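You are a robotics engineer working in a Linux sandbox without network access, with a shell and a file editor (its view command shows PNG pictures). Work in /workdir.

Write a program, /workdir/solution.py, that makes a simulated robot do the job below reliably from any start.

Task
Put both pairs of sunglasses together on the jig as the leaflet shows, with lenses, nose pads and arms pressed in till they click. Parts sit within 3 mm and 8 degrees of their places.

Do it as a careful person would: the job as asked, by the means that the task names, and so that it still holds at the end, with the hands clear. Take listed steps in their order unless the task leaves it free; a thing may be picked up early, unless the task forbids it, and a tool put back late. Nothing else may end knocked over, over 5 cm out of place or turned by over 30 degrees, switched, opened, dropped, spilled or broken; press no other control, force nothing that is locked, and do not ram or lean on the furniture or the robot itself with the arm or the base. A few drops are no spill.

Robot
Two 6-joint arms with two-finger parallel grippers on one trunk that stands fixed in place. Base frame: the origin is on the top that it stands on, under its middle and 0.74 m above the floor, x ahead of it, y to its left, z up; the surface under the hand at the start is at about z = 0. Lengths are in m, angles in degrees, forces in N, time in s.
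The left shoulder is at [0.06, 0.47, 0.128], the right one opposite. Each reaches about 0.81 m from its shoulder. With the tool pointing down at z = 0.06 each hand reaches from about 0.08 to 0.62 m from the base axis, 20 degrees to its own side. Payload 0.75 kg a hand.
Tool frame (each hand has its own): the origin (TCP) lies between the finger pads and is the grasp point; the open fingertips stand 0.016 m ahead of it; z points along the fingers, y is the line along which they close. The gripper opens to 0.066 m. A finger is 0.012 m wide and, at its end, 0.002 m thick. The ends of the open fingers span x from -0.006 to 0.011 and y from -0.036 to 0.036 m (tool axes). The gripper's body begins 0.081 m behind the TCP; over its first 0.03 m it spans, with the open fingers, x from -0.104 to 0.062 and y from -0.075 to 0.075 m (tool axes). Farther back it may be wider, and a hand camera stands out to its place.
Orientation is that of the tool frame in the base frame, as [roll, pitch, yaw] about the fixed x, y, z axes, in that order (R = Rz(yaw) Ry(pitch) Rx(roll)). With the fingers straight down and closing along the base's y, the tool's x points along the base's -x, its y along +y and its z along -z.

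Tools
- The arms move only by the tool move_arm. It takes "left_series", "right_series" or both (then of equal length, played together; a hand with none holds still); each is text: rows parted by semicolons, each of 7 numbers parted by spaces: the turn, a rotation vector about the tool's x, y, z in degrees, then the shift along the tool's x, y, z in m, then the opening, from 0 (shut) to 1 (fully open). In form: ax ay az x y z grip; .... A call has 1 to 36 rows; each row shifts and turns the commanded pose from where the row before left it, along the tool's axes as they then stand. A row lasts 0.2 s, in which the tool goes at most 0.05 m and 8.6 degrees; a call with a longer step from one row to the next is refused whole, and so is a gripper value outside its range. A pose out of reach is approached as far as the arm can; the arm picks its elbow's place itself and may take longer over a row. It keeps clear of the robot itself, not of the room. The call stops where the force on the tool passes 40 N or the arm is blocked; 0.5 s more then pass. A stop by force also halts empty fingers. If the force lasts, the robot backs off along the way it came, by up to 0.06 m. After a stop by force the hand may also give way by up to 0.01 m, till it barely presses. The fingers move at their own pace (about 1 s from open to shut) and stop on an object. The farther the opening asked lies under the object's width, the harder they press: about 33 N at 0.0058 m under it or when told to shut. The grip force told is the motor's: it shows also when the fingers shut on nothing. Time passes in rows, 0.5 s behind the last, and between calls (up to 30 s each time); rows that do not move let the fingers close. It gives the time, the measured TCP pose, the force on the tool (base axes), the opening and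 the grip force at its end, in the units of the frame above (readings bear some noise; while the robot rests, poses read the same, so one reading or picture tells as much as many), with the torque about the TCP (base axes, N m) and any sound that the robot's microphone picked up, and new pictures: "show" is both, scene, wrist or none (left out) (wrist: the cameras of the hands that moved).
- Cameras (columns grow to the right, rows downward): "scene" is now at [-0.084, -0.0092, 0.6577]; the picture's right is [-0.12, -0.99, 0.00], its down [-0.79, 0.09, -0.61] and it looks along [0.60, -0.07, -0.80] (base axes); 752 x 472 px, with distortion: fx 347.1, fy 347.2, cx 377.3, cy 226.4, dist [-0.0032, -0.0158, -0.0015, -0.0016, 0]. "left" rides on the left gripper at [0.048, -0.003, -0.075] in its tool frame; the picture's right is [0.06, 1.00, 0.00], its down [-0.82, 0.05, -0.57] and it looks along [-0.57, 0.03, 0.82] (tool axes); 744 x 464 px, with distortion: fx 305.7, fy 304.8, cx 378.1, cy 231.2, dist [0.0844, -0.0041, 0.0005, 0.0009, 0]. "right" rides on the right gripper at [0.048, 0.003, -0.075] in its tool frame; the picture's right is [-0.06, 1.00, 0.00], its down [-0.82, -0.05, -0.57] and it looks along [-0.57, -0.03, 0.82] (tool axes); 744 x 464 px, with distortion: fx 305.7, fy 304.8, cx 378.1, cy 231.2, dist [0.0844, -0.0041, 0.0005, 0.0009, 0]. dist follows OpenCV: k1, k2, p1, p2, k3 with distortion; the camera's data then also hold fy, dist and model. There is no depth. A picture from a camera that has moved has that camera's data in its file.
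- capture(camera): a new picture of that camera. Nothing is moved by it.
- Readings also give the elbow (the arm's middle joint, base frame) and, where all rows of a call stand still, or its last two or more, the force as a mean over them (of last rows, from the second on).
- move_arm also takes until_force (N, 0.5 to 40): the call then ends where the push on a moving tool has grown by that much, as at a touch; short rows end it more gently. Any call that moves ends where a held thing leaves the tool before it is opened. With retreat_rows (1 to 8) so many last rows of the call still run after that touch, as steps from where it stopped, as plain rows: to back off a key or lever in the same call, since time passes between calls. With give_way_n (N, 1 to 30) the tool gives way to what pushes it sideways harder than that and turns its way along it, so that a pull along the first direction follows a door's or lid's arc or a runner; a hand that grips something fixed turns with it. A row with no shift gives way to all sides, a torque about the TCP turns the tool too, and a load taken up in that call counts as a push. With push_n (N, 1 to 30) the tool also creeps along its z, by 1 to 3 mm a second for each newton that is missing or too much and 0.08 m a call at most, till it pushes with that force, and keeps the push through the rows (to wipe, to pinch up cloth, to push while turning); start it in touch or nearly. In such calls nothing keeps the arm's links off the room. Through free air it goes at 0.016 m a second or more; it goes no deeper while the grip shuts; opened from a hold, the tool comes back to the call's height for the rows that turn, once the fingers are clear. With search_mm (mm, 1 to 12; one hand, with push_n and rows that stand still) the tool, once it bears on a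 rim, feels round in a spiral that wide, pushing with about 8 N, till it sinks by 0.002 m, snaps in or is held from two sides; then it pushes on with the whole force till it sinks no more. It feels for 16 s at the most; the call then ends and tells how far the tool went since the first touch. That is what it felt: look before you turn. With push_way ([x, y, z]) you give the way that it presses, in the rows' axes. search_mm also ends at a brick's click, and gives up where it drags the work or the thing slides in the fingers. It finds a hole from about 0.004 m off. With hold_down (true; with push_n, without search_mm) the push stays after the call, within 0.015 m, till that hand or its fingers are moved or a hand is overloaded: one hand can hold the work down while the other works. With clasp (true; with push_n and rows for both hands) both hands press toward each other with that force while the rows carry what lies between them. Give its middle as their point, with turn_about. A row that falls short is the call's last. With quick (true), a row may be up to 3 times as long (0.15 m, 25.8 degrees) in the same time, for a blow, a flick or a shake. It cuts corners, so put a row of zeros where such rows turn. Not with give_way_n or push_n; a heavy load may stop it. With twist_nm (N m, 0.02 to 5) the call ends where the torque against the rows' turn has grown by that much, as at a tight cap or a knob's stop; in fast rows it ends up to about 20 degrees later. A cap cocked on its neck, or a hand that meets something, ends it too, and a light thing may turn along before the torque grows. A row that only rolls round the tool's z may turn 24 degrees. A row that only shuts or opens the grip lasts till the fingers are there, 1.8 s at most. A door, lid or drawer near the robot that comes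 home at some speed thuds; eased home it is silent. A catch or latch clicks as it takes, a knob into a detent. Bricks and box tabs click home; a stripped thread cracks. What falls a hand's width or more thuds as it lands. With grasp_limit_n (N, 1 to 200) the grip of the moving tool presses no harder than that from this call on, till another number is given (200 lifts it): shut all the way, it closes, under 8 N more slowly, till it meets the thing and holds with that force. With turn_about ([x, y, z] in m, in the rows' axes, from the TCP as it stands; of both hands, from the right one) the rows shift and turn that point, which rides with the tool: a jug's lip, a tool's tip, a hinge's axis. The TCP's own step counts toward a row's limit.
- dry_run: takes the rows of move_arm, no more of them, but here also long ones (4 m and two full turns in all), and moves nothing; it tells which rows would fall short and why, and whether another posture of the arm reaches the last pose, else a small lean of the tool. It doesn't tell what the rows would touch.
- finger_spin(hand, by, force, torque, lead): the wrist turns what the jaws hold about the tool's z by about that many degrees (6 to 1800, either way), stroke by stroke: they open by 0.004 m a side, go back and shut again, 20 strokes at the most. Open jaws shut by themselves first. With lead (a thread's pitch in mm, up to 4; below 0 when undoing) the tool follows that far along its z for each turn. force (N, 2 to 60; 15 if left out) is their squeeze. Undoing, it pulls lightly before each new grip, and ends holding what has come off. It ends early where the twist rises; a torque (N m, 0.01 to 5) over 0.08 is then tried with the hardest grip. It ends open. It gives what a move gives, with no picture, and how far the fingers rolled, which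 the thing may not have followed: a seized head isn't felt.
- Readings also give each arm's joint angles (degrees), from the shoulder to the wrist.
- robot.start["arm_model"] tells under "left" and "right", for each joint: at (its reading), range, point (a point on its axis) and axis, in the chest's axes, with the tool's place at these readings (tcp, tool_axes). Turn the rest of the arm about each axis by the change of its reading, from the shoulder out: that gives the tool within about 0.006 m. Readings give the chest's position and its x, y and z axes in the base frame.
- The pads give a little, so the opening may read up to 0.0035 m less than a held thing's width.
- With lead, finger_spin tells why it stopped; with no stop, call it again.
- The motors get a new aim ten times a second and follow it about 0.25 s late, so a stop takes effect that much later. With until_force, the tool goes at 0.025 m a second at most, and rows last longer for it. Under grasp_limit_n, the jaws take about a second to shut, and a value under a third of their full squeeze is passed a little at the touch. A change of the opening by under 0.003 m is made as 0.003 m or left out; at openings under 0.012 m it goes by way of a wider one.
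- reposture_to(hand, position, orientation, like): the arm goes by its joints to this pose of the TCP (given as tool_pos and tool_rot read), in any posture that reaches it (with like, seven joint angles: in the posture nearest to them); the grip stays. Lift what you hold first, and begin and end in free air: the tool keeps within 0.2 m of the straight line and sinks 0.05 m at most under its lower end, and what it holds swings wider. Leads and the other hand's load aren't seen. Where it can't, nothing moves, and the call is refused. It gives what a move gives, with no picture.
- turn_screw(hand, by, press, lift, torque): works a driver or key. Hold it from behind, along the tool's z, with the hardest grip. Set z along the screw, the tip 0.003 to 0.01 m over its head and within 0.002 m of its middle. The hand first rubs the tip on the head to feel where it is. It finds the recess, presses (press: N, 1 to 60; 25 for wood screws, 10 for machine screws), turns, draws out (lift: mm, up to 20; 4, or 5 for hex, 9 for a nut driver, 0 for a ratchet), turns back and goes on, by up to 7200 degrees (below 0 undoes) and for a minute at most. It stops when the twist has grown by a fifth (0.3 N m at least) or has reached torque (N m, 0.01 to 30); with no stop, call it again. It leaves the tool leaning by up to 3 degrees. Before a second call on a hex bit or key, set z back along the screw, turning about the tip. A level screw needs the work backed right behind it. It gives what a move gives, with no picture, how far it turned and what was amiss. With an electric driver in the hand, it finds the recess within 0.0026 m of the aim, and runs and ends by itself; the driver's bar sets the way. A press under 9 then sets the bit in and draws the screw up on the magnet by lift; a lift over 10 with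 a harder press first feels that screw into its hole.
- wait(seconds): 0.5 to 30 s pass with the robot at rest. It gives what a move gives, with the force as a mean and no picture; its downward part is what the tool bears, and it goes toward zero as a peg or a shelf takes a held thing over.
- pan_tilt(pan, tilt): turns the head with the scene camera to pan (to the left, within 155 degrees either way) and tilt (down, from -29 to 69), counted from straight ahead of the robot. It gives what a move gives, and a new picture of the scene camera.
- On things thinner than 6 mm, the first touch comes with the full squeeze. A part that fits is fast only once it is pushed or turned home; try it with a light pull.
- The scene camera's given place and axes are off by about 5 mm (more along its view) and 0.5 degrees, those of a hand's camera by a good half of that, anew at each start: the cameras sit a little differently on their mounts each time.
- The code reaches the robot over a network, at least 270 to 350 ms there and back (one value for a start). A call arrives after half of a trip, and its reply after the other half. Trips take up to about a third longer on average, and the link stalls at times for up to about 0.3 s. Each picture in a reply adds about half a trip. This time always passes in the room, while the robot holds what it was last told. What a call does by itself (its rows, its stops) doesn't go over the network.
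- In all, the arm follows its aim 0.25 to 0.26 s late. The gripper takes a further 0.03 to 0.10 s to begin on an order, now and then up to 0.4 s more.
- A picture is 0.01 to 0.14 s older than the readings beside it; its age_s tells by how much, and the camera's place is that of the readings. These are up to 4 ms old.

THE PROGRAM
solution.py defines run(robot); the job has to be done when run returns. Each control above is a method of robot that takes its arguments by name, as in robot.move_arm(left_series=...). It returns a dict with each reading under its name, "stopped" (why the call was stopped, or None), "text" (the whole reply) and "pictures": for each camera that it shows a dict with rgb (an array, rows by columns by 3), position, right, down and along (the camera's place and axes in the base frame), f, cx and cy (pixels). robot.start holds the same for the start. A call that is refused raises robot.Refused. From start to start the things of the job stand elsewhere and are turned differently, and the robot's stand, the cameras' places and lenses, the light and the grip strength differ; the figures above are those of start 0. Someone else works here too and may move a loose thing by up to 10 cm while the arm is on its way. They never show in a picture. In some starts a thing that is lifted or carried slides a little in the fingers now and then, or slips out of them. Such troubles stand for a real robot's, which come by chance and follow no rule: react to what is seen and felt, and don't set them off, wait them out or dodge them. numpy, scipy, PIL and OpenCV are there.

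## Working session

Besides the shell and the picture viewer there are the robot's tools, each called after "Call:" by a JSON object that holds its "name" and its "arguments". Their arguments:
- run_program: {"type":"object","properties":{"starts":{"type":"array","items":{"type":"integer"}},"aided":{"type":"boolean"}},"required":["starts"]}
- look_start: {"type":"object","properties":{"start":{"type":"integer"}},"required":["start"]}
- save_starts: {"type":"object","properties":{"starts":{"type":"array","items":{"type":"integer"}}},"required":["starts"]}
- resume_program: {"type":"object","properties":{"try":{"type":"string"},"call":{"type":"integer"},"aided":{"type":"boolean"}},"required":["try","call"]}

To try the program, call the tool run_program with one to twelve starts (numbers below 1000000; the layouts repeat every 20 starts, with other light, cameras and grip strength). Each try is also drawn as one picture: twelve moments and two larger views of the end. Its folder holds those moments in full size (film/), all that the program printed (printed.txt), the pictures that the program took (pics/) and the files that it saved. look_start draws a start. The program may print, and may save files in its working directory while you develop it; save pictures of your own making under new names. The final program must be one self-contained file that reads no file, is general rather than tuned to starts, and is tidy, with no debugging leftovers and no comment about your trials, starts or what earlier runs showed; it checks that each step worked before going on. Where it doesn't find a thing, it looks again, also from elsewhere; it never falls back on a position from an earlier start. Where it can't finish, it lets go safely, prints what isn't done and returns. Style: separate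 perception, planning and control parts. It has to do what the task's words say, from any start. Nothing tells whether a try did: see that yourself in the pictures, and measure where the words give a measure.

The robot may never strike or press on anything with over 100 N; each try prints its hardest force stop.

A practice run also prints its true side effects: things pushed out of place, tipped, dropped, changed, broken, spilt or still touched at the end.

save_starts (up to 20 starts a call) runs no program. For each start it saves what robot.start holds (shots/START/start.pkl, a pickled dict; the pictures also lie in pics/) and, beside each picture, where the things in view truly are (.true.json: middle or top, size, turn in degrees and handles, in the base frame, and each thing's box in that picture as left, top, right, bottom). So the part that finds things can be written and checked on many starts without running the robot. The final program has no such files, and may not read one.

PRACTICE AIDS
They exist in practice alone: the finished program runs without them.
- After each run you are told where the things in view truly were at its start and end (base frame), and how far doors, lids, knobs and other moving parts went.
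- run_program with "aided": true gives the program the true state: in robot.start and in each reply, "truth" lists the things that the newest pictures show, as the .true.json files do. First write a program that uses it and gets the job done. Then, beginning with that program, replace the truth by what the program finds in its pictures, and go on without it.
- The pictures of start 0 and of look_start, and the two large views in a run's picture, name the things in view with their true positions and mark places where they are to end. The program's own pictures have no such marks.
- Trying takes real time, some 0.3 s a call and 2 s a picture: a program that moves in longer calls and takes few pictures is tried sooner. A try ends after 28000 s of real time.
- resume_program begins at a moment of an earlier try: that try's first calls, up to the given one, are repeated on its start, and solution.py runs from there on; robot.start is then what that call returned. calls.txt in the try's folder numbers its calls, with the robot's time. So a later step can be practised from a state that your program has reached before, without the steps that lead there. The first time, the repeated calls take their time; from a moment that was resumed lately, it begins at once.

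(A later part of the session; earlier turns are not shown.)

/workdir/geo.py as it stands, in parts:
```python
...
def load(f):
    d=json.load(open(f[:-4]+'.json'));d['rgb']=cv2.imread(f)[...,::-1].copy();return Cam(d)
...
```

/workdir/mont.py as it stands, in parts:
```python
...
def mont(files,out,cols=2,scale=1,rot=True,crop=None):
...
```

Call:
{"name": "run_program", "arguments": {"starts": [2,3]}}

```text
start 2: the program ran to its end; ended at 475 s after 273 calls; force stops 0; side effects: none; picture: runs/010_start2/film.png
truly, at the start (base frame, m): tortoiseshell sunglasses front middle [0.277, 0.3, 0.026], turned -93.0 degrees; coral sunglasses front middle [0.244, -0.307, 0.026], turned -97.0 degrees; green lens middle [0.343, 0.346, 0.023], turned -93.0 degrees; green lens middle [0.337, 0.246, 0.023], turned -93.0 degrees; orange nose pad middle [0.339, 0.296, 0.025], turned -93.0 degrees; tortoiseshell sunglasses arm middle [0.386, 0.328, 0.08], turned -93.0 degrees; tortoiseshell sunglasses arm middle [0.382, 0.258, 0.08], turned -93.0 degrees; blue lens middle [0.313, -0.266, 0.023], turned -97.0 degrees; blue lens middle [0.3, -0.365, 0.023], turned -97.0 degrees; white nose pad middle [0.306, -0.315, 0.025], turned -97.0 degrees; coral sunglasses arm middle [0.355, -0.286, 0.08], turned -97.0 degrees; coral sunglasses arm middle [0.346, -0.356, 0.08], turned -97.0 degrees; sunglasses jig middle [0.35, 0.0, 0.018], turned -90.0 degrees; leaflet middle [0.559, 0.036, 0.133], turned -90.0 degrees; tortoiseshell parts board middle [0.332, 0.297, 0.022], turned -93.0 degrees; coral parts board middle [0.299, -0.314, 0.022], turned -97.0 degrees
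truly, at the end (base frame, m): tortoiseshell sunglasses front middle [0.277, 0.3, 0.026], turned -93.0 degrees; coral sunglasses front middle [0.244, -0.307, 0.026], turned -97.0 degrees; green lens middle [0.343, 0.346, 0.023], turned -93.0 degrees; green lens middle [0.337, 0.246, 0.023], turned -93.0 degrees; orange nose pad middle [0.339, 0.296, 0.025], turned -93.0 degrees; tortoiseshell sunglasses arm middle [0.386, 0.328, 0.08], turned -93.0 degrees; tortoiseshell sunglasses arm middle [0.382, 0.258, 0.08], turned -93.0 degrees; blue lens middle [0.313, -0.266, 0.023], turned -97.0 degrees; blue lens middle [0.3, -0.365, 0.023], turned -97.0 degrees; white nose pad middle [0.306, -0.315, 0.025], turned -97.0 degrees; coral sunglasses arm middle [0.355, -0.286, 0.08], turned -97.0 degrees; coral sunglasses arm middle [0.346, -0.356, 0.08], turned -97.0 degrees; sunglasses jig middle [0.35, 0.0, 0.018], turned -90.0 degrees; coral parts board middle [0.299, -0.314, 0.022], turned -97.0 degrees; leaflet middle [0.559, 0.036, 0.133], turned -90.0 degrees; tortoiseshell parts board middle [0.332, 0.297, 0.022], turned -93.0 degrees
6 0.55 0.3 2 13 19 3 7 20 6 | 18 26 4 9 28 8 | 0.1 0.5 0.3 0.3 0.3 0.9 | 0.4 0.2 0.4 0.4 0.5 0.2 | 1.1 1.0 0.7 1.1 0.8 1.1 | -2.5 -2.2 -1.6 -2.5 -2.9 -2.0
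4 0.4 0.3 8 10 6 7 7 9 11 | 26 15 18 18 23 28 | 0.1 0.0 0.1 0.0 0.1 0.1 | 0.2 0.3 0.4 0.3 -0.0 0.2 | 1.1 1.0 1.4 1.3 0.6 1.0 | -2.4 -2.1 -2.8 -1.6 -3.0 -2.7
10 0.5 0.3 4 10 31 6 17 9 9 | 18 56 11 31 16 16 | 0.2 0.8 0.8 1.0 1.1 1.0 | 0.0 0.1 0.2 0.3 0.5 0.4 | 0.9 0.6 1.1 0.5 0.6 1.1 | -1.4 -2.4 -2.8 -3.1 -1.9 -2.3

start 3: the program ran to its end; ended at 562 s after 295 calls; force stops 0; side effects: none; picture: runs/010_start3/film.png
truly, at the start (base frame, m): tortoiseshell sunglasses front middle [0.264, 0.32, 0.026], turned -66.0 degrees; coral sunglasses front middle [0.194, -0.351, 0.026], turned -60.0 degrees; green lens middle [0.301, 0.392, 0.023], turned -66.0 degrees; green lens middle [0.342, 0.301, 0.023], turned -66.0 degrees; orange nose pad middle [0.321, 0.346, 0.025], turned -66.0 degrees; tortoiseshell sunglasses arm middle [0.347, 0.396, 0.08], turned -66.0 degrees; tortoiseshell sunglasses arm middle [0.376, 0.332, 0.08], turned -66.0 degrees; blue lens middle [0.224, -0.276, 0.023], turned -60.0 degrees; blue lens middle [0.274, -0.363, 0.023], turned -60.0 degrees; white nose pad middle [0.248, -0.32, 0.025], turned -60.0 degrees; coral sunglasses arm middle [0.27, -0.267, 0.08], turned -60.0 degrees; coral sunglasses arm middle [0.304, -0.328, 0.08], turned -60.0 degrees; sunglasses jig middle [0.35, 0.0, 0.018], turned -90.0 degrees; leaflet middle [0.571, -0.027, 0.133], turned -98.0 degrees; tortoiseshell parts board middle [0.314, 0.343, 0.022], turned -66.0 degrees; coral parts board middle [0.242, -0.324, 0.022], turned -60.0 degrees
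truly, at the end (base frame, m): tortoiseshell sunglasses front middle [0.264, 0.32, 0.026], turned -66.0 degrees; coral sunglasses front middle [0.194, -0.351, 0.026], turned -60.0 degrees; green lens middle [0.301, 0.392, 0.023], turned -66.0 degrees; green lens middle [0.342, 0.301, 0.023], turned -66.0 degrees; orange nose pad middle [0.321, 0.346, 0.025], turned -66.0 degrees; tortoiseshell sunglasses arm middle [0.347, 0.396, 0.08], turned -66.0 degrees; tortoiseshell sunglasses arm middle [0.376, 0.332, 0.08], turned -66.0 degrees; blue lens middle [0.224, -0.276, 0.023], turned -60.0 degrees; blue lens middle [0.274, -0.363, 0.023], turned -60.0 degrees; white nose pad middle [0.248, -0.32, 0.025], turned -60.0 degrees; coral sunglasses arm middle [0.27, -0.267, 0.08], turned -60.0 degrees; coral sunglasses arm middle [0.304, -0.328, 0.08], turned -60.0 degrees; sunglasses jig middle [0.35, 0.0, 0.018], turned -90.0 degrees; coral parts board middle [0.242, -0.324, 0.022], turned -60.0 degrees; leaflet middle [0.571, -0.027, 0.133], turned -98.0 degrees; tortoiseshell parts board middle [0.314, 0.343, 0.022], turned -66.0 degrees
6 0.55 0.3 2 9 8 12 9 3 16 | 13 11 17 13 4 23 | 0.8 0.3 0.1 0.8 0.4 0.1 | 0.5 0.1 0.6 0.2 0.4 -0.3 | 0.5 0.6 0.6 0.6 0.4 0.5 | -4.0 -1.8 -4.0 -3.5 -2.3 -1.4
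4 0.4 0.3 8 20 18 7 15 13 16 | 53 47 18 40 34 42 | 0.3 0.5 0.9 1.0 0.1 0.9 | 0.1 0.1 0.1 0.1 -0.0 0.2 | 0.7 0.5 0.4 0.6 0.5 0.4 | -2.5 -2.5 -2.2 -3.8 -2.7 -3.5
10 0.5 0.3 4 4 17 16 16 7 16 | 7 31 29 29 13 29 | 0.5 0.7 0.2 0.1 0.6 0.6 | 0.0 0.0 0.0 -0.6 0.2 0.4 | 0.6 0.6 0.4 0.3 0.4 0.4 | -1.4 -1.8 -2.7 -2.8 -1.8 -2.4
```

```bash
cd /workdir && ls && cat lib0.py lib1.py body.py
```

```text
ba.py
ba_board.py
ba_jig.py
board.pkl
board2.pkl
body.py
geo.py
hyst.npy
jig.pkl
kin.py
lib0.py
lib1.py
mont.py
pics
plot.py
runs
shots
solution.py
start0
t.py
tab.py
import numpy as np, pickle
from scipy.spatial.transform import Rotation as Rot
np.set_printoptions(precision=4,suppress=True,linewidth=160)
def RPY(r): return Rot.from_euler('xyz',r,degrees=True).as_matrix()
def down(yaw=0,pitch=0,roll=0):
    "fingers down; yaw about base z; pitch>0 leans fingers toward the camera's viewing way"
    return Rot.from_euler('z',yaw,degrees=True).as_matrix()@np.diag([-1.,1,-1])@Rot.from_euler('yx',[-pitch,roll],degrees=True).as_matrix()
LOG=[]
class Arm:
    def __init__(s,robot,side):
        s.r=robot;s.side=side;s.upd(robot.start);s.cp=s.p.copy();s.cR=s.R.copy();s.g=1.0
    def upd(s,o):
        s.o=o;s.p=np.array(o[s.side+'_tool_pos']);s.R=RPY(o[s.side+'_tool_rot']);s.f=np.array(o[s.side+'_contact_force']);s.w=o[s.side+'_width']
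    def rows(s,p,R,g,step=0.03,ang=6,frm=None):
        p0,R0=frm if frm else (s.cp,s.cR)
        rv=Rot.from_matrix(R0.T@R).as_rotvec(degrees=True);d=np.array(p)-p0
        n=max(1,int(np.ceil(max(np.linalg.norm(d)/step,np.linalg.norm(rv)/ang))))
        out=[];Rc=R0.copy();dR=Rot.from_rotvec(rv/n,degrees=True).as_matrix()
        for i in range(n):
            out.append(list(rv/n)+list(Rc.T@d/n)+[g]);Rc=Rc@dR
        return out
    def send(s,rows,**k):
        t='; '.join(' '.join('%.6f'%v for v in r) for r in rows)
        o=s.r.move_arm(**{s.side+'_series':t},**k);s.upd(o);LOG.append(o);return o
    def go(s,p,R=None,g=None,step=0.03,ang=6,hold=0,tag='',**k):
        R=s.cR if R is None else R; s.g=s.g if g is None else g
        rows=s.rows(p,R,s.g,step,ang)+[[0]*6+[s.g]]*hold
        while len(rows)>36: s.send(rows[:36]);rows=rows[36:]
        o=s.send(rows,**k);s.cp=np.array(p,float);s.cR=R
        print(tag,s.side,'t',o['time_s'],'cmd',s.cp,'err',(s.p-s.cp)*1000,'rot',Rot.from_matrix(s.R@R.T).as_rotvec(degrees=True).round(2),'f',s.f,'w',s.w,o['stopped'])
        return o
def dump(): pickle.dump(LOG,open('log.pkl','wb'))
J=[0,1,3,4,5,6]
def fk(m,q):
    R=np.eye(3);t=np.zeros(3);pts=[];axs=[]
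    for k,j in enumerate(J):
        a=np.array(m['axis'][j]);a/=np.linalg.norm(a);p=np.array(m['point'][j]);pts.append(R@p+t+[0,0,.128]);axs.append(R@a)
        r=Rot.from_rotvec(a*(q[k]-m['at'][j]),degrees=True).as_matrix();t=t+R@(p-r@p);R=R@r
    P=R@m['tcp']+t+[0,0,.128]
    return np.array([np.r_[np.cross(a,P-p),a] for a,p in zip(axs,pts)]).T
def jac(A): return fk(A.r.start['arm_model'][A.side],np.array(A.o[A.side+'_joint angles'])[J])
def path(A,poses,**k):
    rows=[]
    for p,R in poses:
        rows+=A.rows(p,R,A.g,0.049,8.5);A.cp=np.array(p);A.cR=R
    return A.send(rows,**k)
def jerr(A): return np.degrees(np.linalg.solve(jac(A),np.r_[A.p-A.cp,Rot.from_matrix(A.R@A.cR.T).as_rotvec()]))
def dither(A,p,R,amps,d,rep=1,**k):
    v=jac(A)@np.radians(d);ps=[]
    for i,a in enumerate(amps):
        w=v*a*(-1)**i;ps+=[(p+w[:3],Rot.from_rotvec(w[3:]).as_matrix()@R)]*rep
    return path(A,ps+[(p,R)],**k)
DS=np.array([.25,.9,.45,.35,.35,.4]);C0=np.array([0,-.2,-.2,0,0,0.])
def cmd(A,u,p,R,Jc,n):
    w=Jc@np.radians(u);path(A,[(p+w[:3],Rot.from_rotvec(w[3:]).as_matrix()@R)]*n)
def settle(A,p,R,G,sat,ki,hold,n=40):
    c=C0.copy();Jc=jac(A)
    for i in range(n):
        e=p-A.p
        if np.hypot(*e[:2])<.0002 and abs(e[2])<.0004: break
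        rv=Rot.from_matrix(R@A.R.T).as_rotvec()
        dw=np.degrees(np.linalg.solve(Jc,np.r_[e,rv]))[3:]
        d=np.degrees(np.linalg.solve(Jc[:3,:3],e))
        u=c+np.r_[d+np.clip(G*d,-sat*DS[:3],sat*DS[:3]),dw*.5]
        c[:3]+=np.clip(ki*d,-.05*DS[:3],.05*DS[:3])
        cmd(A,u,A.p,A.R,Jc,1+hold)
    return i,c,Jc
def run(robot):
    R=Arm(robot,'right');rng=np.random.default_rng(0);log=[]
    R.go([0.3,-0.085,0.22],down())
    for G,sat,ki,hold in [(6,.55,.3,2),(4,.4,.3,8),(10,.5,0.3,4)]:
        res=[]
        for k in range(6):
            p=np.array([0.3,-0.085,0.08])+rng.uniform(-.02,.02,3)
            R.go(p+[0,0,.02],down());R.go(p+[0,0,-.002]);t=R.o['time_s']
            i,c,Jc=settle(R,p,down(),G,sat,ki,hold);t=R.o['time_s']-t
            c=(c+C0)/2
            cmd(R,c,R.p,R.R,Jc,5);e1=(R.p-p)*1000;p1=R.p.copy()
            cmd(R,c+[0,1.1,0,0,0,0],R.p,R.R,Jc,2);e2=(R.p-p1)*1000
            e2[:2]-=Jc[:2,1]/Jc[2,1]*e2[2]
            res.append([i,t,np.hypot(*e1[:2]),e1[2],np.hypot(*e2[:2]),e2[2]])
        print(G,sat,ki,hold,' | '.join(' '.join(('%d' if j<2 else '%.1f')%v for v in r) for j,r in enumerate(np.array(res).T)))
```

```bash
cd /workdir && cat geo.py mont.py ba.py ba_jig.py ba_board.py kin.py
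```

```text
import numpy as np,cv2,json,pickle
from scipy.spatial.transform import Rotation as Rot
np.set_printoptions(precision=4,suppress=True,linewidth=160)
def RPY(r): return Rot.from_euler('xyz',r,degrees=True).as_matrix()
class Cam:
    def __init__(s,d):
        s.K=np.array([[d['f'],0,d['cx']],[0,d['fy'],d['cy']],[0,0,1.]]);s.D=np.array(d['dist'],float)
        s.R=np.array([d['right'],d['down'],d['along']],float).T;u,_,v=np.linalg.svd(s.R);s.R=u@v
        s.p=np.array(d['position'],float);s.rgb=d.get('rgb')
    def pc(s,q):
        x=q[...,0]/q[...,2];y=q[...,1]/q[...,2];r=x*x+y*y;k1,k2,p1,p2,k3=s.D
        f=1+r*(k1+r*(k2+r*k3))
        return np.stack([s.K[0,0]*(x*f+2*p1*x*y+p2*(r+2*x*x))+s.K[0,2],s.K[1,1]*(y*f+p1*(r+2*y*y)+2*p2*x*y)+s.K[1,2]],-1)
    def proj(s,P): return s.pc((np.asarray(P,float)-s.p)@s.R)
    def ray(s,uv):
        u=cv2.undistortPoints(np.asarray(uv,float).reshape(-1,1,2),s.K,s.D).reshape(-1,2)
        return np.c_[u,np.ones(len(u))]@s.R.T
    def plane(s,uv,z):
        r=s.ray(uv);return s.p+r*((z-s.p[2])/r[:,2])[:,None]
    def ortho(s,o,ex,ey,xr,yr,res):
        xs=np.arange(xr[0],xr[1],res);ys=np.arange(yr[0],yr[1],res)
        P=np.asarray(o)+xs[None,:,None]*np.asarray(ex)+ys[:,None,None]*np.asarray(ey)
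        uv=s.proj(P).astype(np.float32)
        return cv2.remap(s.rgb,uv[...,0],uv[...,1],cv2.INTER_CUBIC)
def load(f):
    d=json.load(open(f[:-4]+'.json'));d['rgb']=cv2.imread(f)[...,::-1].copy();return Cam(d)
def grid(im,xr,yr,res,step=0.01):
    im=im.copy()
    for x in np.arange(np.ceil(xr[0]/step)*step,xr[1],step):
        u=int(round((x-xr[0])/res));im[:,u:u+1]=im[:,u:u+1]*0.7+np.array([0,255,255])*0.3;cv2.putText(im,'%d'%round(x*1000),(u+1,10),0,0.35,(255,255,0),1)
    for y in np.arange(np.ceil(yr[0]/step)*step,yr[1],step):
        v=int(round((y-yr[0])/res));im[v:v+1]=im[v:v+1]*0.7+np.array([0,255,255])*0.3;cv2.putText(im,'%d'%round(y*1000),(1,v-1),0,0.35,(255,255,0),1)
    return im
import cv2,sys,numpy as np
def mont(files,out,cols=2,scale=1,rot=True,crop=None):
    ims=[]
    for f in files:
        im=cv2.imread(f) if isinstance(f,str) else f
        if crop: im=im[crop[1]:crop[3],crop[0]:crop[2]]
        if rot: im=im[::-1,::-1]
        im=cv2.resize(im,None,fx=scale,fy=scale,interpolation=cv2.INTER_CUBIC if scale>1 else cv2.INTER_AREA)
        if isinstance(f,str): cv2.putText(im,f.split('/')[-1],(3,14),0,0.5,(0,255,255),1)
        ims.append(im)
    h=max(i.shape[0] for i in ims);w=max(i.shape[1] for i in ims)
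    ims=[np.pad(i,((0,h-i.shape[0]),(0,w-i.shape[1]),(0,0))) for i in ims]
    while len(ims)%cols: ims.append(np.zeros_like(ims[0]))
    cv2.imwrite(out,np.vstack([np.hstack(ims[i:i+cols]) for i in range(0,len(ims),cols)]))
from geo import *
from scipy.optimize import least_squares
from scipy.ndimage import map_coordinates
Z=np.array([0,0,1.])
class M:
    "edges: P,T,n1,n2,tag ; solids for occlusion (mm)"
    def __init__(s): s.e=[];s.sol=[]
    def circle(s,cx,cy,z,r,top=True,inner=False,n=48,tag='',foot=False):
        a=(np.arange(n)+.5)*2*np.pi/n;d=np.c_[np.cos(a),np.sin(a),0*a]
        s.e.append((np.array([cx,cy,z])+r*d,np.cross(Z,d),-d if inner else d,np.tile(Z if top else -Z,(n,1)),[tag]*n,np.full(n,foot)))
    def line(s,a,b,n1,n2,n=8,tag='',foot=False):
        a=np.array(a,float);b=np.array(b,float);t=np.linspace(0.12,0.88,n)[:,None]
        s.e.append((a+t*(b-a),np.tile((b-a)/np.linalg.norm(b-a),(n,1)),np.tile(n1,(n,1)),np.tile(n2,(n,1)),[tag]*n,np.full(n,foot)))
    def poly(s,pts,z,top=True,n=6,tag='',inner=False,foot=False,skip=()):
        for i in range(len(pts)):
            if i in skip: continue
            a=np.r_[pts[i],z];b=np.r_[pts[(i+1)%len(pts)],z];d=(b-a)/np.linalg.norm(b-a);o=np.cross(d,Z)
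            s.line(a,b,-o if inner else o,Z if top else -Z,n,tag,foot)
    def rect(s,x0,x1,y0,y1): return [(x0,y0),(x1,y0),(x1,y1),(x0,y1)]
    def box(s,x0,x1,y0,y1,z0,z1,n=6,tag='',foot=None,vert=True):
        r=s.rect(x0,x1,y0,y1);s.poly(r,z1,True,n,tag)
        if foot is not None: s.poly(r,z0,foot,n,tag+'_b',foot=foot)
        if vert:
            for x,y in r: s.line((x,y,z0),(x,y,z1),[np.sign(x-(x0+x1)/2),0,0],[0,np.sign(y-(y0+y1)/2),0],4,tag+'_v')
        s.sol.append((z0,z1,lambda x,y:(x>x0+.2)&(x<x1-.2)&(y>y0+.2)&(y<y1-.2)))
    def ring(s,cx,cy,r0,r1,z0,z1):
        s.sol.append((z0,z1,lambda x,y:(np.hypot(x-cx,y-cy)<r1-.2)&(np.hypot(x-cx,y-cy)>r0+.2)))
    def done(s):
        s.P,s.T,s.n1,s.n2,s.tag,s.foot=[np.concatenate([e[i] for e in s.e]) for i in range(6)];return s
    def vis(s,c):
        v=c-s.P;v/=np.linalg.norm(v,axis=1)[:,None];a=(v*s.n1).sum(1);b=(v*s.n2).sum(1)
        ok=np.where(s.foot,(a>.15)&(b>.15),(np.maximum(a,b)>.12)&((np.minimum(a,b)<0.0)|(np.minimum(a,b)>.3)))
        for z0,z1,f in s.sol:
            for z in np.linspace(z0+.1,z1-.1,max(3,int((z1-z0)/1.5))):
                t=(z-s.P[:,2])/v[:,2];ok&=~((t>.3)&f(s.P[:,0]+t*v[:,0],s.P[:,1]+t*v[:,1]))
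        return ok,np.minimum(a,b)<0
class View:
    def __init__(s,f,obj):
        s.f=f;s.c=load(f);x,y,yaw=obj;R=Rot.from_euler('z',yaw,degrees=True).as_matrix()
        s.R=s.R0=R.T@s.c.R;s.p=s.p0=R.T@(s.c.p-[x,y,0])*1000
        s.im=cv2.GaussianBlur(s.c.rgb.astype(np.float32),(0,0),0.7)
        m=np.zeros(s.im.shape[:2],np.uint8)
        if 'right' in f:
            P=[[(0,150),(0,240),(252,322),(260,282),(125,0),(0,0)],[(744,0),(580,0),(470,270),(483,305),(744,235)]]
        else: P=[[(0,120),(0,225),(258,300),(268,255),(135,0),(0,0)],[(744,0),(580,0),(464,268),(472,312),(744,265)]]
        for q in P: cv2.fillPoly(m,[np.array([743,463])-np.array(q)],1)
        s.mask=cv2.dilate(m,np.ones((7,7)))
    def seed(s,dp,dr): s.p=s.p0+dp;s.R=Rot.from_rotvec(dr,degrees=True).as_matrix()@s.R0
    def uv(s,P,d=np.zeros(6)):
        return s.c.pc((P-s.p-d[3:])@(s.R@Rot.from_rotvec(d[:3]).as_matrix()))
    def apply(s,d): s.R=s.R@Rot.from_rotvec(d[:3]).as_matrix();s.p=s.p+d[3:]
    def samples(s,m):
        ok,sil=m.vis(s.p);q=(m.P-s.p)@s.R;ok&=(q[:,2]>20)&(np.abs(q[:,0])<1.4*q[:,2])&(np.abs(q[:,1])<q[:,2])
        uv=s.uv(m.P);t=s.uv(m.P+m.T*.1)-uv;t/=np.linalg.norm(t,axis=1)[:,None];n=np.c_[t[:,1],-t[:,0]]
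        ok&=(uv[:,0]>6)&(uv[:,0]<737)&(uv[:,1]>6)&(uv[:,1]<457)
        i=np.flatnonzero(ok);i=i[s.mask[uv[i,1].astype(int),uv[i,0].astype(int)]==0]
        return i,uv[i],n[i]
    def acquire(s,m,A=7,B=6,rolls=(-4,-2,0,2,4),dzs=(-8,0,8),st=.7):
        g=cv2.GaussianBlur(s.im,(0,0),1.5);gx=cv2.Sobel(g,-1,1,0)/8;gy=cv2.Sobel(g,-1,0,1)/8
        k=(gx**2+gy**2).argmax(2)[...,None];gx=np.take_along_axis(gx,k,2)[...,0];gy=np.take_along_axis(gy,k,2)[...,0]
        z=(gx+1j*gy);z=z*z/(np.abs(z)**2+4);z[s.mask>0]=0
        i,_,_=s.samples(m);best=(-1,)
        def sc(d):
            uv=s.uv(m.P[i],d);t=s.uv(m.P[i]+m.T[i]*.1,d)-uv;n=(t[:,1]-1j*t[:,0]);n=n*n/np.abs(n)**2
            u=np.clip(np.round(uv).astype(int),0,[743,463]);return (z[u[:,1],u[:,0]]*n.conj()).real.mean()
        for roll in np.radians(rolls):
          for dz in dzs:
            for a in np.radians(np.arange(-A,A+.1,st)):
              for b in np.radians(np.arange(-B,B+.1,st)):
                d=np.r_[a,b,roll,0,0,dz];v=sc(d)
                if v>best[0]: best=(v,d)
        s.apply(best[1]);return best[0]
    def match(s,m,L):
        i,uv,n=s.samples(m);t=np.arange(-L-1,L+1.01,.25);tt=np.c_[-n[:,1],n[:,0]]
        pr=0
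        for o in (-1,0,1):
            X=(uv[:,None]+t[None,:,None]*n[:,None]+o*tt[:,None]).astype(np.float32)
            pr=pr+cv2.remap(s.im,X[...,0],X[...,1],cv2.INTER_CUBIC)/3
        g=np.linalg.norm(pr[:,4:]-pr[:,:-4],axis=2);t=t[2:-2]
        pk=(g[:,1:-1]>=g[:,:-2])&(g[:,1:-1]>g[:,2:]);sc=g[:,1:-1]*pk*np.exp(-.5*(t[1:-1]/(L*.8))**2)
        k=sc.argmax(1)+1;r=np.arange(len(i));a,b,c=g[r,k-1],g[r,k],g[r,k+1]
        off=t[k]+.25*.5*(a-c)/np.minimum(a-2*b+c,-1e-6);ok=(sc.max(1)>0)&(b>4)
        s.m=(i[ok],(uv+off[:,None]*n)[ok],n[ok],np.minimum(b[ok]/15,1))
    def res(s,m,d=np.zeros(6)):
        i,uv,n,w=s.m;return ((s.uv(m.P[i],d)-uv)*n).sum(1)*w
    def fit(s,m,Ls=(8,6,4,3,2,2)):
        for L in Ls:
            s.match(m,L);r=least_squares(lambda d:s.res(m,d),np.zeros(6),loss='cauchy',f_scale=L/5,x_scale=[.01]*3+[1]*3);s.apply(r.x)
    def draw(s,m,k=2):
        im=cv2.resize(s.c.rgb[...,::-1],None,fx=k,fy=k,interpolation=cv2.INTER_CUBIC);i,uv,n=s.samples(m)
        for u in uv: cv2.circle(im,tuple(np.round(((u+.5)*k-.5)*16).astype(int)),12,(0,255,0),-1,cv2.LINE_AA,4)
        return im
def bundle(views,mk,par,free,Ls=(3,2,2,1.5)):
    for L in Ls:
        m=mk(par)
        for v in views: v.match(m,L)
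        nf=len(free)
        def f(x):
            p=dict(par);p.update({k:par[k]+x[j] for j,k in enumerate(free)});m=mk(p)
            return np.concatenate([v.res(m,x[nf+6*j:nf+6*j+6]) for j,v in enumerate(views)]+[x[:nf]*.3])
        r=least_squares(f,np.zeros(nf+6*len(views)),loss='cauchy',f_scale=.4,x_scale=[1]*nf+([.01]*3+[1]*3)*len(views),max_nfev=12)
        for j,k in enumerate(free): par[k]+=r.x[j]
        for j,v in enumerate(views): v.apply(r.x[nf+6*j:nf+6*j+6])
    sd=np.sqrt(np.diag(np.linalg.inv(r.jac.T@r.jac)))*.4
    print(' '.join('%s=%.2f(%.2f)'%(k,par[k],sd[j]) for j,k in enumerate(free)))
    m=mk(par)
    for v in views: print(v.f[5:],len(v.m[0]),'med %.2f'%np.median(np.abs(v.res(m))),'dp',(v.p-v.p0).round(1),'dr',Rot.from_matrix(v.R@v.R0.T).as_rotvec(degrees=True).round(1))
from ba import *
from mont import mont
par=dict(W=170,D=50,h=12,nest=86,cx=0,e=34,r1=25,z1=24,r2=20.7,z2=26,bx=13,by=66,bw=4.4,bd=6,bz=24,px=-10,pr=4.5,pz=32)
def mk(p):
    g=type('P',(),p);m=M();m.box(-g.D,g.D,-g.W,g.W,0,g.h,n=40,tag='plate',vert=False)
    for ns in (-1,1):
        for s in (-1,1):
            y=ns*g.nest+s*g.e
            m.circle(g.cx,y,g.z1,g.r1,tag='step');m.circle(g.cx,y,g.z2,g.r2,tag='top');m.circle(g.cx,y,g.h,g.r1,tag='foot',foot=True)
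            m.ring(g.cx,y,-1,g.r1,g.h,g.z1);m.ring(g.cx,y,-1,g.r2,g.z1,g.z2)
            y=ns*g.nest+s*g.by;m.box(g.bx-g.bd,g.bx+g.bd,y-g.bw,y+g.bw,g.h,g.bz,tag='block',foot=True)
        m.ring(g.px,ns*g.nest,-1,g.pr,g.h,g.pz)
    return m.done()
if __name__=='__main__':
    fs=['runs/003_start0/pics/015_right.png']+[f'runs/004_start0/pics/{n}_right.png' for n in ['013','014','016','017','021','023','024']]
    V=[View(f,(0.35,0,0)) for f in fs];m=mk(par)
    for v in V: v.seed([6,-2,-13],[-1.5,-1.6,2.2]);print(v.acquire(m,4,4,(-1,0,1),(-3,0,3),.4));v.fit(m,(6,5,4,3,2))
    free=[k for k in par if k not in ('W','h','px','pr','pz')]
    bundle(V,mk,par,free,(3,3));
    for v in V: v.fit(mk(par))
    bundle(V,mk,par,free)
    pickle.dump((par,V),open('jig.pkl','wb'))
    mont([V[i].draw(mk(par),2)[40:560] for i in (3,4)],"pics/a.png",cols=1)
from ba import *
from mont import mont
par=dict(W=84.6,h=10,kx=65,kd=10,kw=55,kz=44,lx=8,ly=50,lr=23,lz0=22,lz1=25,fx=-55,e=34,ro=27.5,z0=20,z1=25,rs=23.3,ri=20.3,zl=22.5,
 sx=13,sy=66,sw=4.5,sd=6.5,sz=31,hw=2.1,hd=3.8,bx0=8,bx1=18,bz=25,
 px1=18.5,px0=8.5,pxt=-2.5,pw=8.7,pz0=20,pz1=30,pi0=4,pi1=6.5,cw=18,cd=16,cz=20)
def front(m,g,x0,dz=0):
    for s in (-1,1):
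        y=s*g.e
        m.circle(x0,y,g.z1+dz,g.ro,tag='ro');m.circle(x0,y,g.z0+dz,g.ro,top=False,tag='rob')
        m.circle(x0,y,g.z1+dz,g.rs,inner=True,tag='rs');m.circle(x0,y,g.zl+dz,g.ri,inner=True,tag='ri')
        m.ring(x0,y,g.rs,g.ro,g.z0+dz,g.z1+dz);m.ring(x0,y,g.ri,g.ro,g.z0+dz,g.zl+dz)
        y=s*g.sy;x=x0+g.sx
        m.box(x-g.sd,x+g.sd,y-g.sw,y+g.sw,g.z0+dz,g.sz+dz,tag='sock',foot=False)
        m.poly(m.rect(x-g.hd,x+g.hd,y-g.hw,y+g.hw),g.sz+dz+.01,inner=True,tag='hole',n=4)
        m.sol.append((g.z0+dz,g.z1+dz,lambda X,Y,x=x,s=s:(abs(X-x)<g.sd)&(Y*s>58)&(Y*s<64)))
    m.poly(m.rect(x0+g.bx0,x0+g.bx1,-8,8),g.bz+dz,tag='bridge',skip=(0,2))
    m.sol.append((g.z0+dz,g.bz+dz,lambda X,Y:(X>x0+g.bx0+.2)&(X<x0+g.bx1-.2)&(abs(Y)<12)))
def mk(p):
    g=type('P',(),p);m=M();m.box(-g.W,g.W,-g.W,g.W,0,g.h,n=30,tag='plate',vert=False,foot=True)
    m.box(g.kx-g.kd,g.kx+g.kd,-g.kw,g.kw,g.h,g.kz,n=14,tag='rack')
    for s in (-1,1):
        m.circle(g.lx,s*g.ly,g.lz1,g.lr,tag='lens');m.circle(g.lx,s*g.ly,g.lz0,g.lr,top=False,tag='lensb');m.ring(g.lx,s*g.ly,-1,g.lr,g.lz0,g.lz1)
        m.sol.append((g.h,g.cz,lambda X,Y,s=s:(abs(X-g.fx)<g.cd)&(abs(Y-s*g.e)<g.cw)))
    front(m,g,g.fx)
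    q=[(g.px1,-g.pw),(g.px1,g.pw),(g.pxt,g.pw),(g.pxt,g.pi1),(g.px0,g.pi0),(g.px0,-g.pi0),(g.pxt,-g.pi1),(g.pxt,-g.pw)]
    m.poly(q,g.pz1,tag='pad',skip=(2,6));m.sol.append((g.pz0,g.pz1,lambda X,Y:(X>g.px0+.2)&(X<g.px1-.2)&(abs(Y)<g.pw-.2)))
    return m.done()
if __name__=='__main__':
    fs=[f'runs/003_start0/pics/{n}_right.png' for n in ['019','020','021']]+[f'runs/004_start0/pics/{n}_right.png' for n in ['028','029','031','033','035','036','038','039','040']]
    V=[View(f,(0.293,-0.315,-8)) for f in fs];m=mk(par)
    for v in V: v.seed([8,0,-7],[-1.5,-1.2,2.2]);print(v.acquire(m,4,4,(-1,0,1),(-6,-3,0,3),.5));v.fit(m,(7,6,5,4,3,2))
    free=[k for k in par if k not in ('ly','lx','lz1','cw','cd','cz','pz0')]
    bundle(V,mk,par,free,(4,4,3));
    for v in V: v.fit(mk(par),(5,4,3,2))
    bundle(V,mk,par,free)
    pickle.dump((par,V),open('board.pkl','wb'))
    mont([V[1].draw(mk(par),2)[0:760],V[4].draw(mk(par),2)[0:460]],'pics/a.png',cols=1)
from geo import *
AM=pickle.load(open('/workdir/shots/0/start.pkl','rb'))['arm_model']
J=[0,1,3,4,5,6]
def fk(side,q):
    m=AM[side];R=np.eye(3);t=np.zeros(3);pts=[];axs=[]
    for k,j in enumerate(J):
        a=np.array(m['axis'][j]);a/=np.linalg.norm(a);p=np.array(m['point'][j]);pts.append(R@p+t+[0,0,.128]);axs.append(R@a)
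        r=Rot.from_rotvec(a*(q[k]-m['at'][j]),degrees=True).as_matrix();t=t+R@(p-r@p);R=R@r
    P=R@m['tcp']+t+[0,0,.128];T=np.array(m['tool_axes']).T;u,_,v=np.linalg.svd(T)
    Jc=np.array([np.r_[np.cross(a,P-p),a] for a,p in zip(axs,pts)]).T
    return P,R@u@v,Jc
def ik(side,P,R,q):
    q=np.array(q,float)
    for _ in range(6):
        p,r,Jc=fk(side,q);q+=np.degrees(np.linalg.solve(Jc,np.r_[P-p,Rot.from_matrix(R@r.T).as_rotvec()]))
    return q
```

View /workdir/start0/pics/000_scene.png

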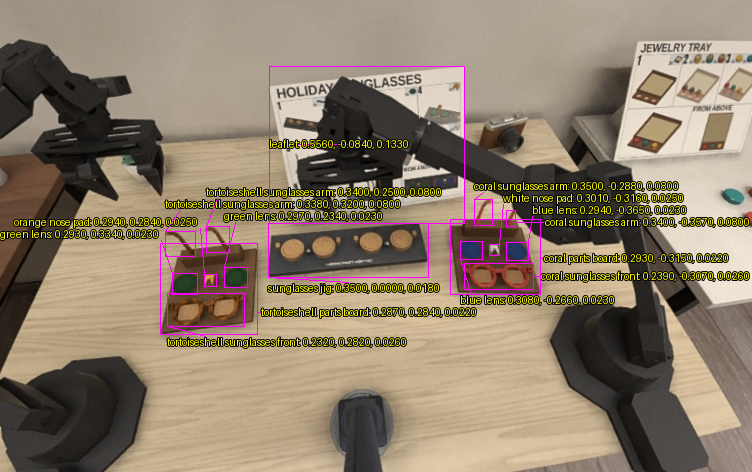

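```bash
cd /workdir && ls runs runs/005_start0/pics | head -80; cat shots/0/pics/*scene.true.json | head -c 3000; python -c "
import pickle
print(pickle.load(open('board2.pkl','rb'))[0])
print(pickle.load(open('jig.pkl','rb'))[0])"
```

```text
runs:
002_start1
003_start0
004_start0
005_start0
006_start0
007_start0
008_start0
009_start0
010_start2
010_start3

runs/005_start0/pics:
000_left.json
000_left.png
000_right.json
000_right.png
000_scene.json
000_scene.png
005_left.json
005_left.png
006_left.json
006_left.png
007_left.json
007_left.png
009_left.json
009_left.png
010_left.json
010_left.png
012_left.json
012_left.png
016_right.json
016_right.png
017_right.json
017_right.png
018_right.json
018_right.png
020_right.json
020_right.png
021_right.json
021_right.png
022_right.json
022_right.png
028_right.json
028_right.png
029_right.json
029_right.png
030_right.json
030_right.png
031_right.json
031_right.png
033_right.json
033_right.png
034_right.json
034_right.png
035_right.json
035_right.png
036_right.json
036_right.png
038_right.json
038_right.png
039_right.json
039_right.png
040_right.json
040_right.png
041_right.json
041_right.png
043_right.json
043_right.png
044_right.json
044_right.png
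045_right.json
045_right.png
046_right.json
046_right.png
048_right.json
048_right.png
049_right.json
049_right.png
050_right.json
{"time_s": 0.0, "things": [{"name": "tortoiseshell sunglasses front", "centre": [0.232, 0.282, 0.026], "size": [0.141, 0.055, 0.011], "yaw": -88.0, "tilt": 0, "foot_top_z": [0.02, 0.031], "box": [167, 293, 244, 326]}, {"name": "coral sunglasses front", "centre": [0.239, -0.307, 0.026], "size": [0.141, 0.055, 0.011], "yaw": -98.0, "tilt": 0, "foot_top_z": [0.02, 0.031], "box": [464, 263, 533, 289]}, {"name": "green lens", "centre": [0.293, 0.334, 0.023], "size": [0.046, 0.046, 0.003], "yaw": -88.0, "tilt": 0, "foot_top_z": [0.022, 0.025], "box": [172, 273, 197, 294]}, {"name": "green lens", "centre": [0.297, 0.234, 0.023], "size": [0.046, 0.046, 0.003], "yaw": -88.0, "tilt": 0, "foot_top_z": [0.022, 0.025], "box": [224, 267, 247, 287]}, {"name": "orange nose pad", "centre": [0.294, 0.284, 0.025], "size": [0.017, 0.021, 0.01], "yaw": -88.0, "tilt": 0, "foot_top_z": [0.02, 0.03], "box": [204, 274, 216, 286]}, {"name": "tortoiseshell sunglasses arm", "centre": [0.338, 0.32, 0.08], "size": [0.006, 0.033, 0.14], "yaw": -88.0, "tilt": 1, "foot_top_z": [0.009, 0.15], "box": [165, 231, 195, 256]}, {"name": "tortoiseshell sunglasses arm", "centre": [0.34, 0.25, 0.08], "size": [0.006, 0.033, 0.14], "yaw": -88.0, "tilt": 1, "foot_top_z": [0.009, 0.15], "box": [206, 226, 229, 252]}, {"name": "blue lens", "centre": [0.308, -0.266, 0.023], "size": [0.046, 0.046, 0.003], "yaw": -98.0, "tilt": 0, "foot_top_z": [0.022, 0.025], "box": [460, 241, 482, 259]}, {"name": "blue lens", "centre": [0.294, -0.365, 0.023], "size": [0.046, 0.046, 0.003], "yaw": -98.0, "tilt": 0, "foot_top_z": [0.022, 0.025], "box": [506, 242, 528, 260]}, {"name": "white nose pad", "centre":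 [0.301, -0.316, 0.025], "size": [0.017, 0.021, 0.01], "yaw": -98.0, "tilt": 0, "foot_top_z": [0.02, 0.03], "box": [489, 244, 499, 255]}, {"name": "coral sunglasses arm", "centre": [0.35, -0.288, 0.08], "size": [0.006, 0.033, 0.14], "yaw": -98.0, "tilt": 1, "foot_top_z": [0.009, 0.15], "box": [474, 199, 492, 225]}, {"name": "coral sunglasses arm", "centre": [0.34, -0.357, 0.08], "size": [0.006, 0.033, 0.14], "yaw": -98.0, "tilt": 1, "foot_top_z": [0.009, 0.15], "box": [506, 210, 515, 226]}, {"name": "sunglasses jig", "centre": [0.35, 0.0, 0.018], "size": [0.34, 0.1, 0.035], "yaw": -90.0, "tilt": 0, "foot_top_z": [0.0, 0.035], "box": [268, 223, 428, 277]}, {"name": "tortoiseshell parts board", "centre": [0.287, 0.284, 0.022], "size": [0.17, 0.17, 0.044], "yaw": -88.0, "tilt": 0, "foot_top_z": [0.0, 0.044], "box": [160, 243, 257, 334]}, {"name": "leaflet", "centre": [0.556, -0.084, 0.133], "size": [0.42, 0.193, 0.265], "yaw": -85.0, "tilt": 0, "foot_top_z": [0.0, 0.265], "box": [269, 66, 464, 223]}, {"name": "coral parts board", "centre": [0.293, -0.315, 0.022], "size": [0.17, 0.17, 0.044], "yaw": -98.0, "tilt": 0, "foot_top_z": [0.0, 0.044], "box": [450, 219, 540, 294]}]}{'W': np.float64(84.97770219508939), 'h': np.float64(8.58153408023976), 'kx': np.float64(64.99497982791574), 'kd': np.float64(11.97724970158759), 'kw': np.float64(59.93926589697397), 'kz': np.float64(43.53615157592893), 'lx': 8, 'ly': 50, 'lr': np.float64(22.52944305734067), 'lz0': 21.5, 'lz1': 24.5, 'fx': np.float64(-55.2908313332771), 'e': np.float64(33.59883955423199), 'ro': np.float64(27.546411042484795), 'z0': np.float64(20.041626083303345), 'z1': np.float64(24.997015089040875), 'rs': np.float64(23.23428999096171), 'ri': np.float64(20.8713739407356), 'zl': np.float64(22.44667622874566), 'sx': np.float64(13.035170725310698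), 'sy': np.float64(65.7201755569883), 'sw': np.float64(4.819432371949729), 'sd': np.float64(6.240587712279803), 'sz': np.float64(30.453824868622664), 'hw': np.float64(1.9944716806522447), 'hd': np.float64(3.5337156248493007), 'bx0': np.float64(6.480703264830787), 'bx1': np.float64(15.400978744230596), 'bz': np.float64(24.98615621729618), 'px1': np.float64(17.591437433662385), 'px0': np.float64(7.942649476604017), 'pxt': np.float64(-3.2583006176250637), 'pw': np.float64(8.652476620389972), 'pz0': 20, 'pz1': np.float64(29.509569503318527), 'pi0': np.float64(2.7896625147865945), 'pi1': np.float64(5.645135967477976), 'cw': 18, 'cd': 16, 'cz': 20}
{'W': 170, 'D': np.float64(49.40564957667195), 'h': 12, 'nest': np.float64(85.65247715013727), 'cx': np.float64(0.2973524426791946), 'e': np.float64(33.76470334951103), 'r1': np.float64(24.75217843463559), 'z1': np.float64(23.948127336153902), 'r2': np.float64(19.80913138417869), 'z2': np.float64(24.851623632819372), 'bx': np.float64(13.391097317419963), 'by': np.float64(65.95737018944587), 'bw': np.float64(4.451817741374438), 'bd': np.float64(5.864291217677748), 'bz': np.float64(23.43091969999511), 'px': -10, 'pr': 4.5, 'pz': 32}
```

```bash
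cd /workdir && python -c "
from mont import mont
mont(['runs/004_start0/pics/029_right.png','runs/004_start0/pics/035_right.png','runs/004_start0/pics/016_right.png','runs/004_start0/pics/039_right.png'],'pics/a.png',cols=2)
mont(['runs/005_start0/pics/%s_right.png'%n for n in ['016','018','020','022']],'pics/b.png',cols=2)
"
```

```text
(no output)
```

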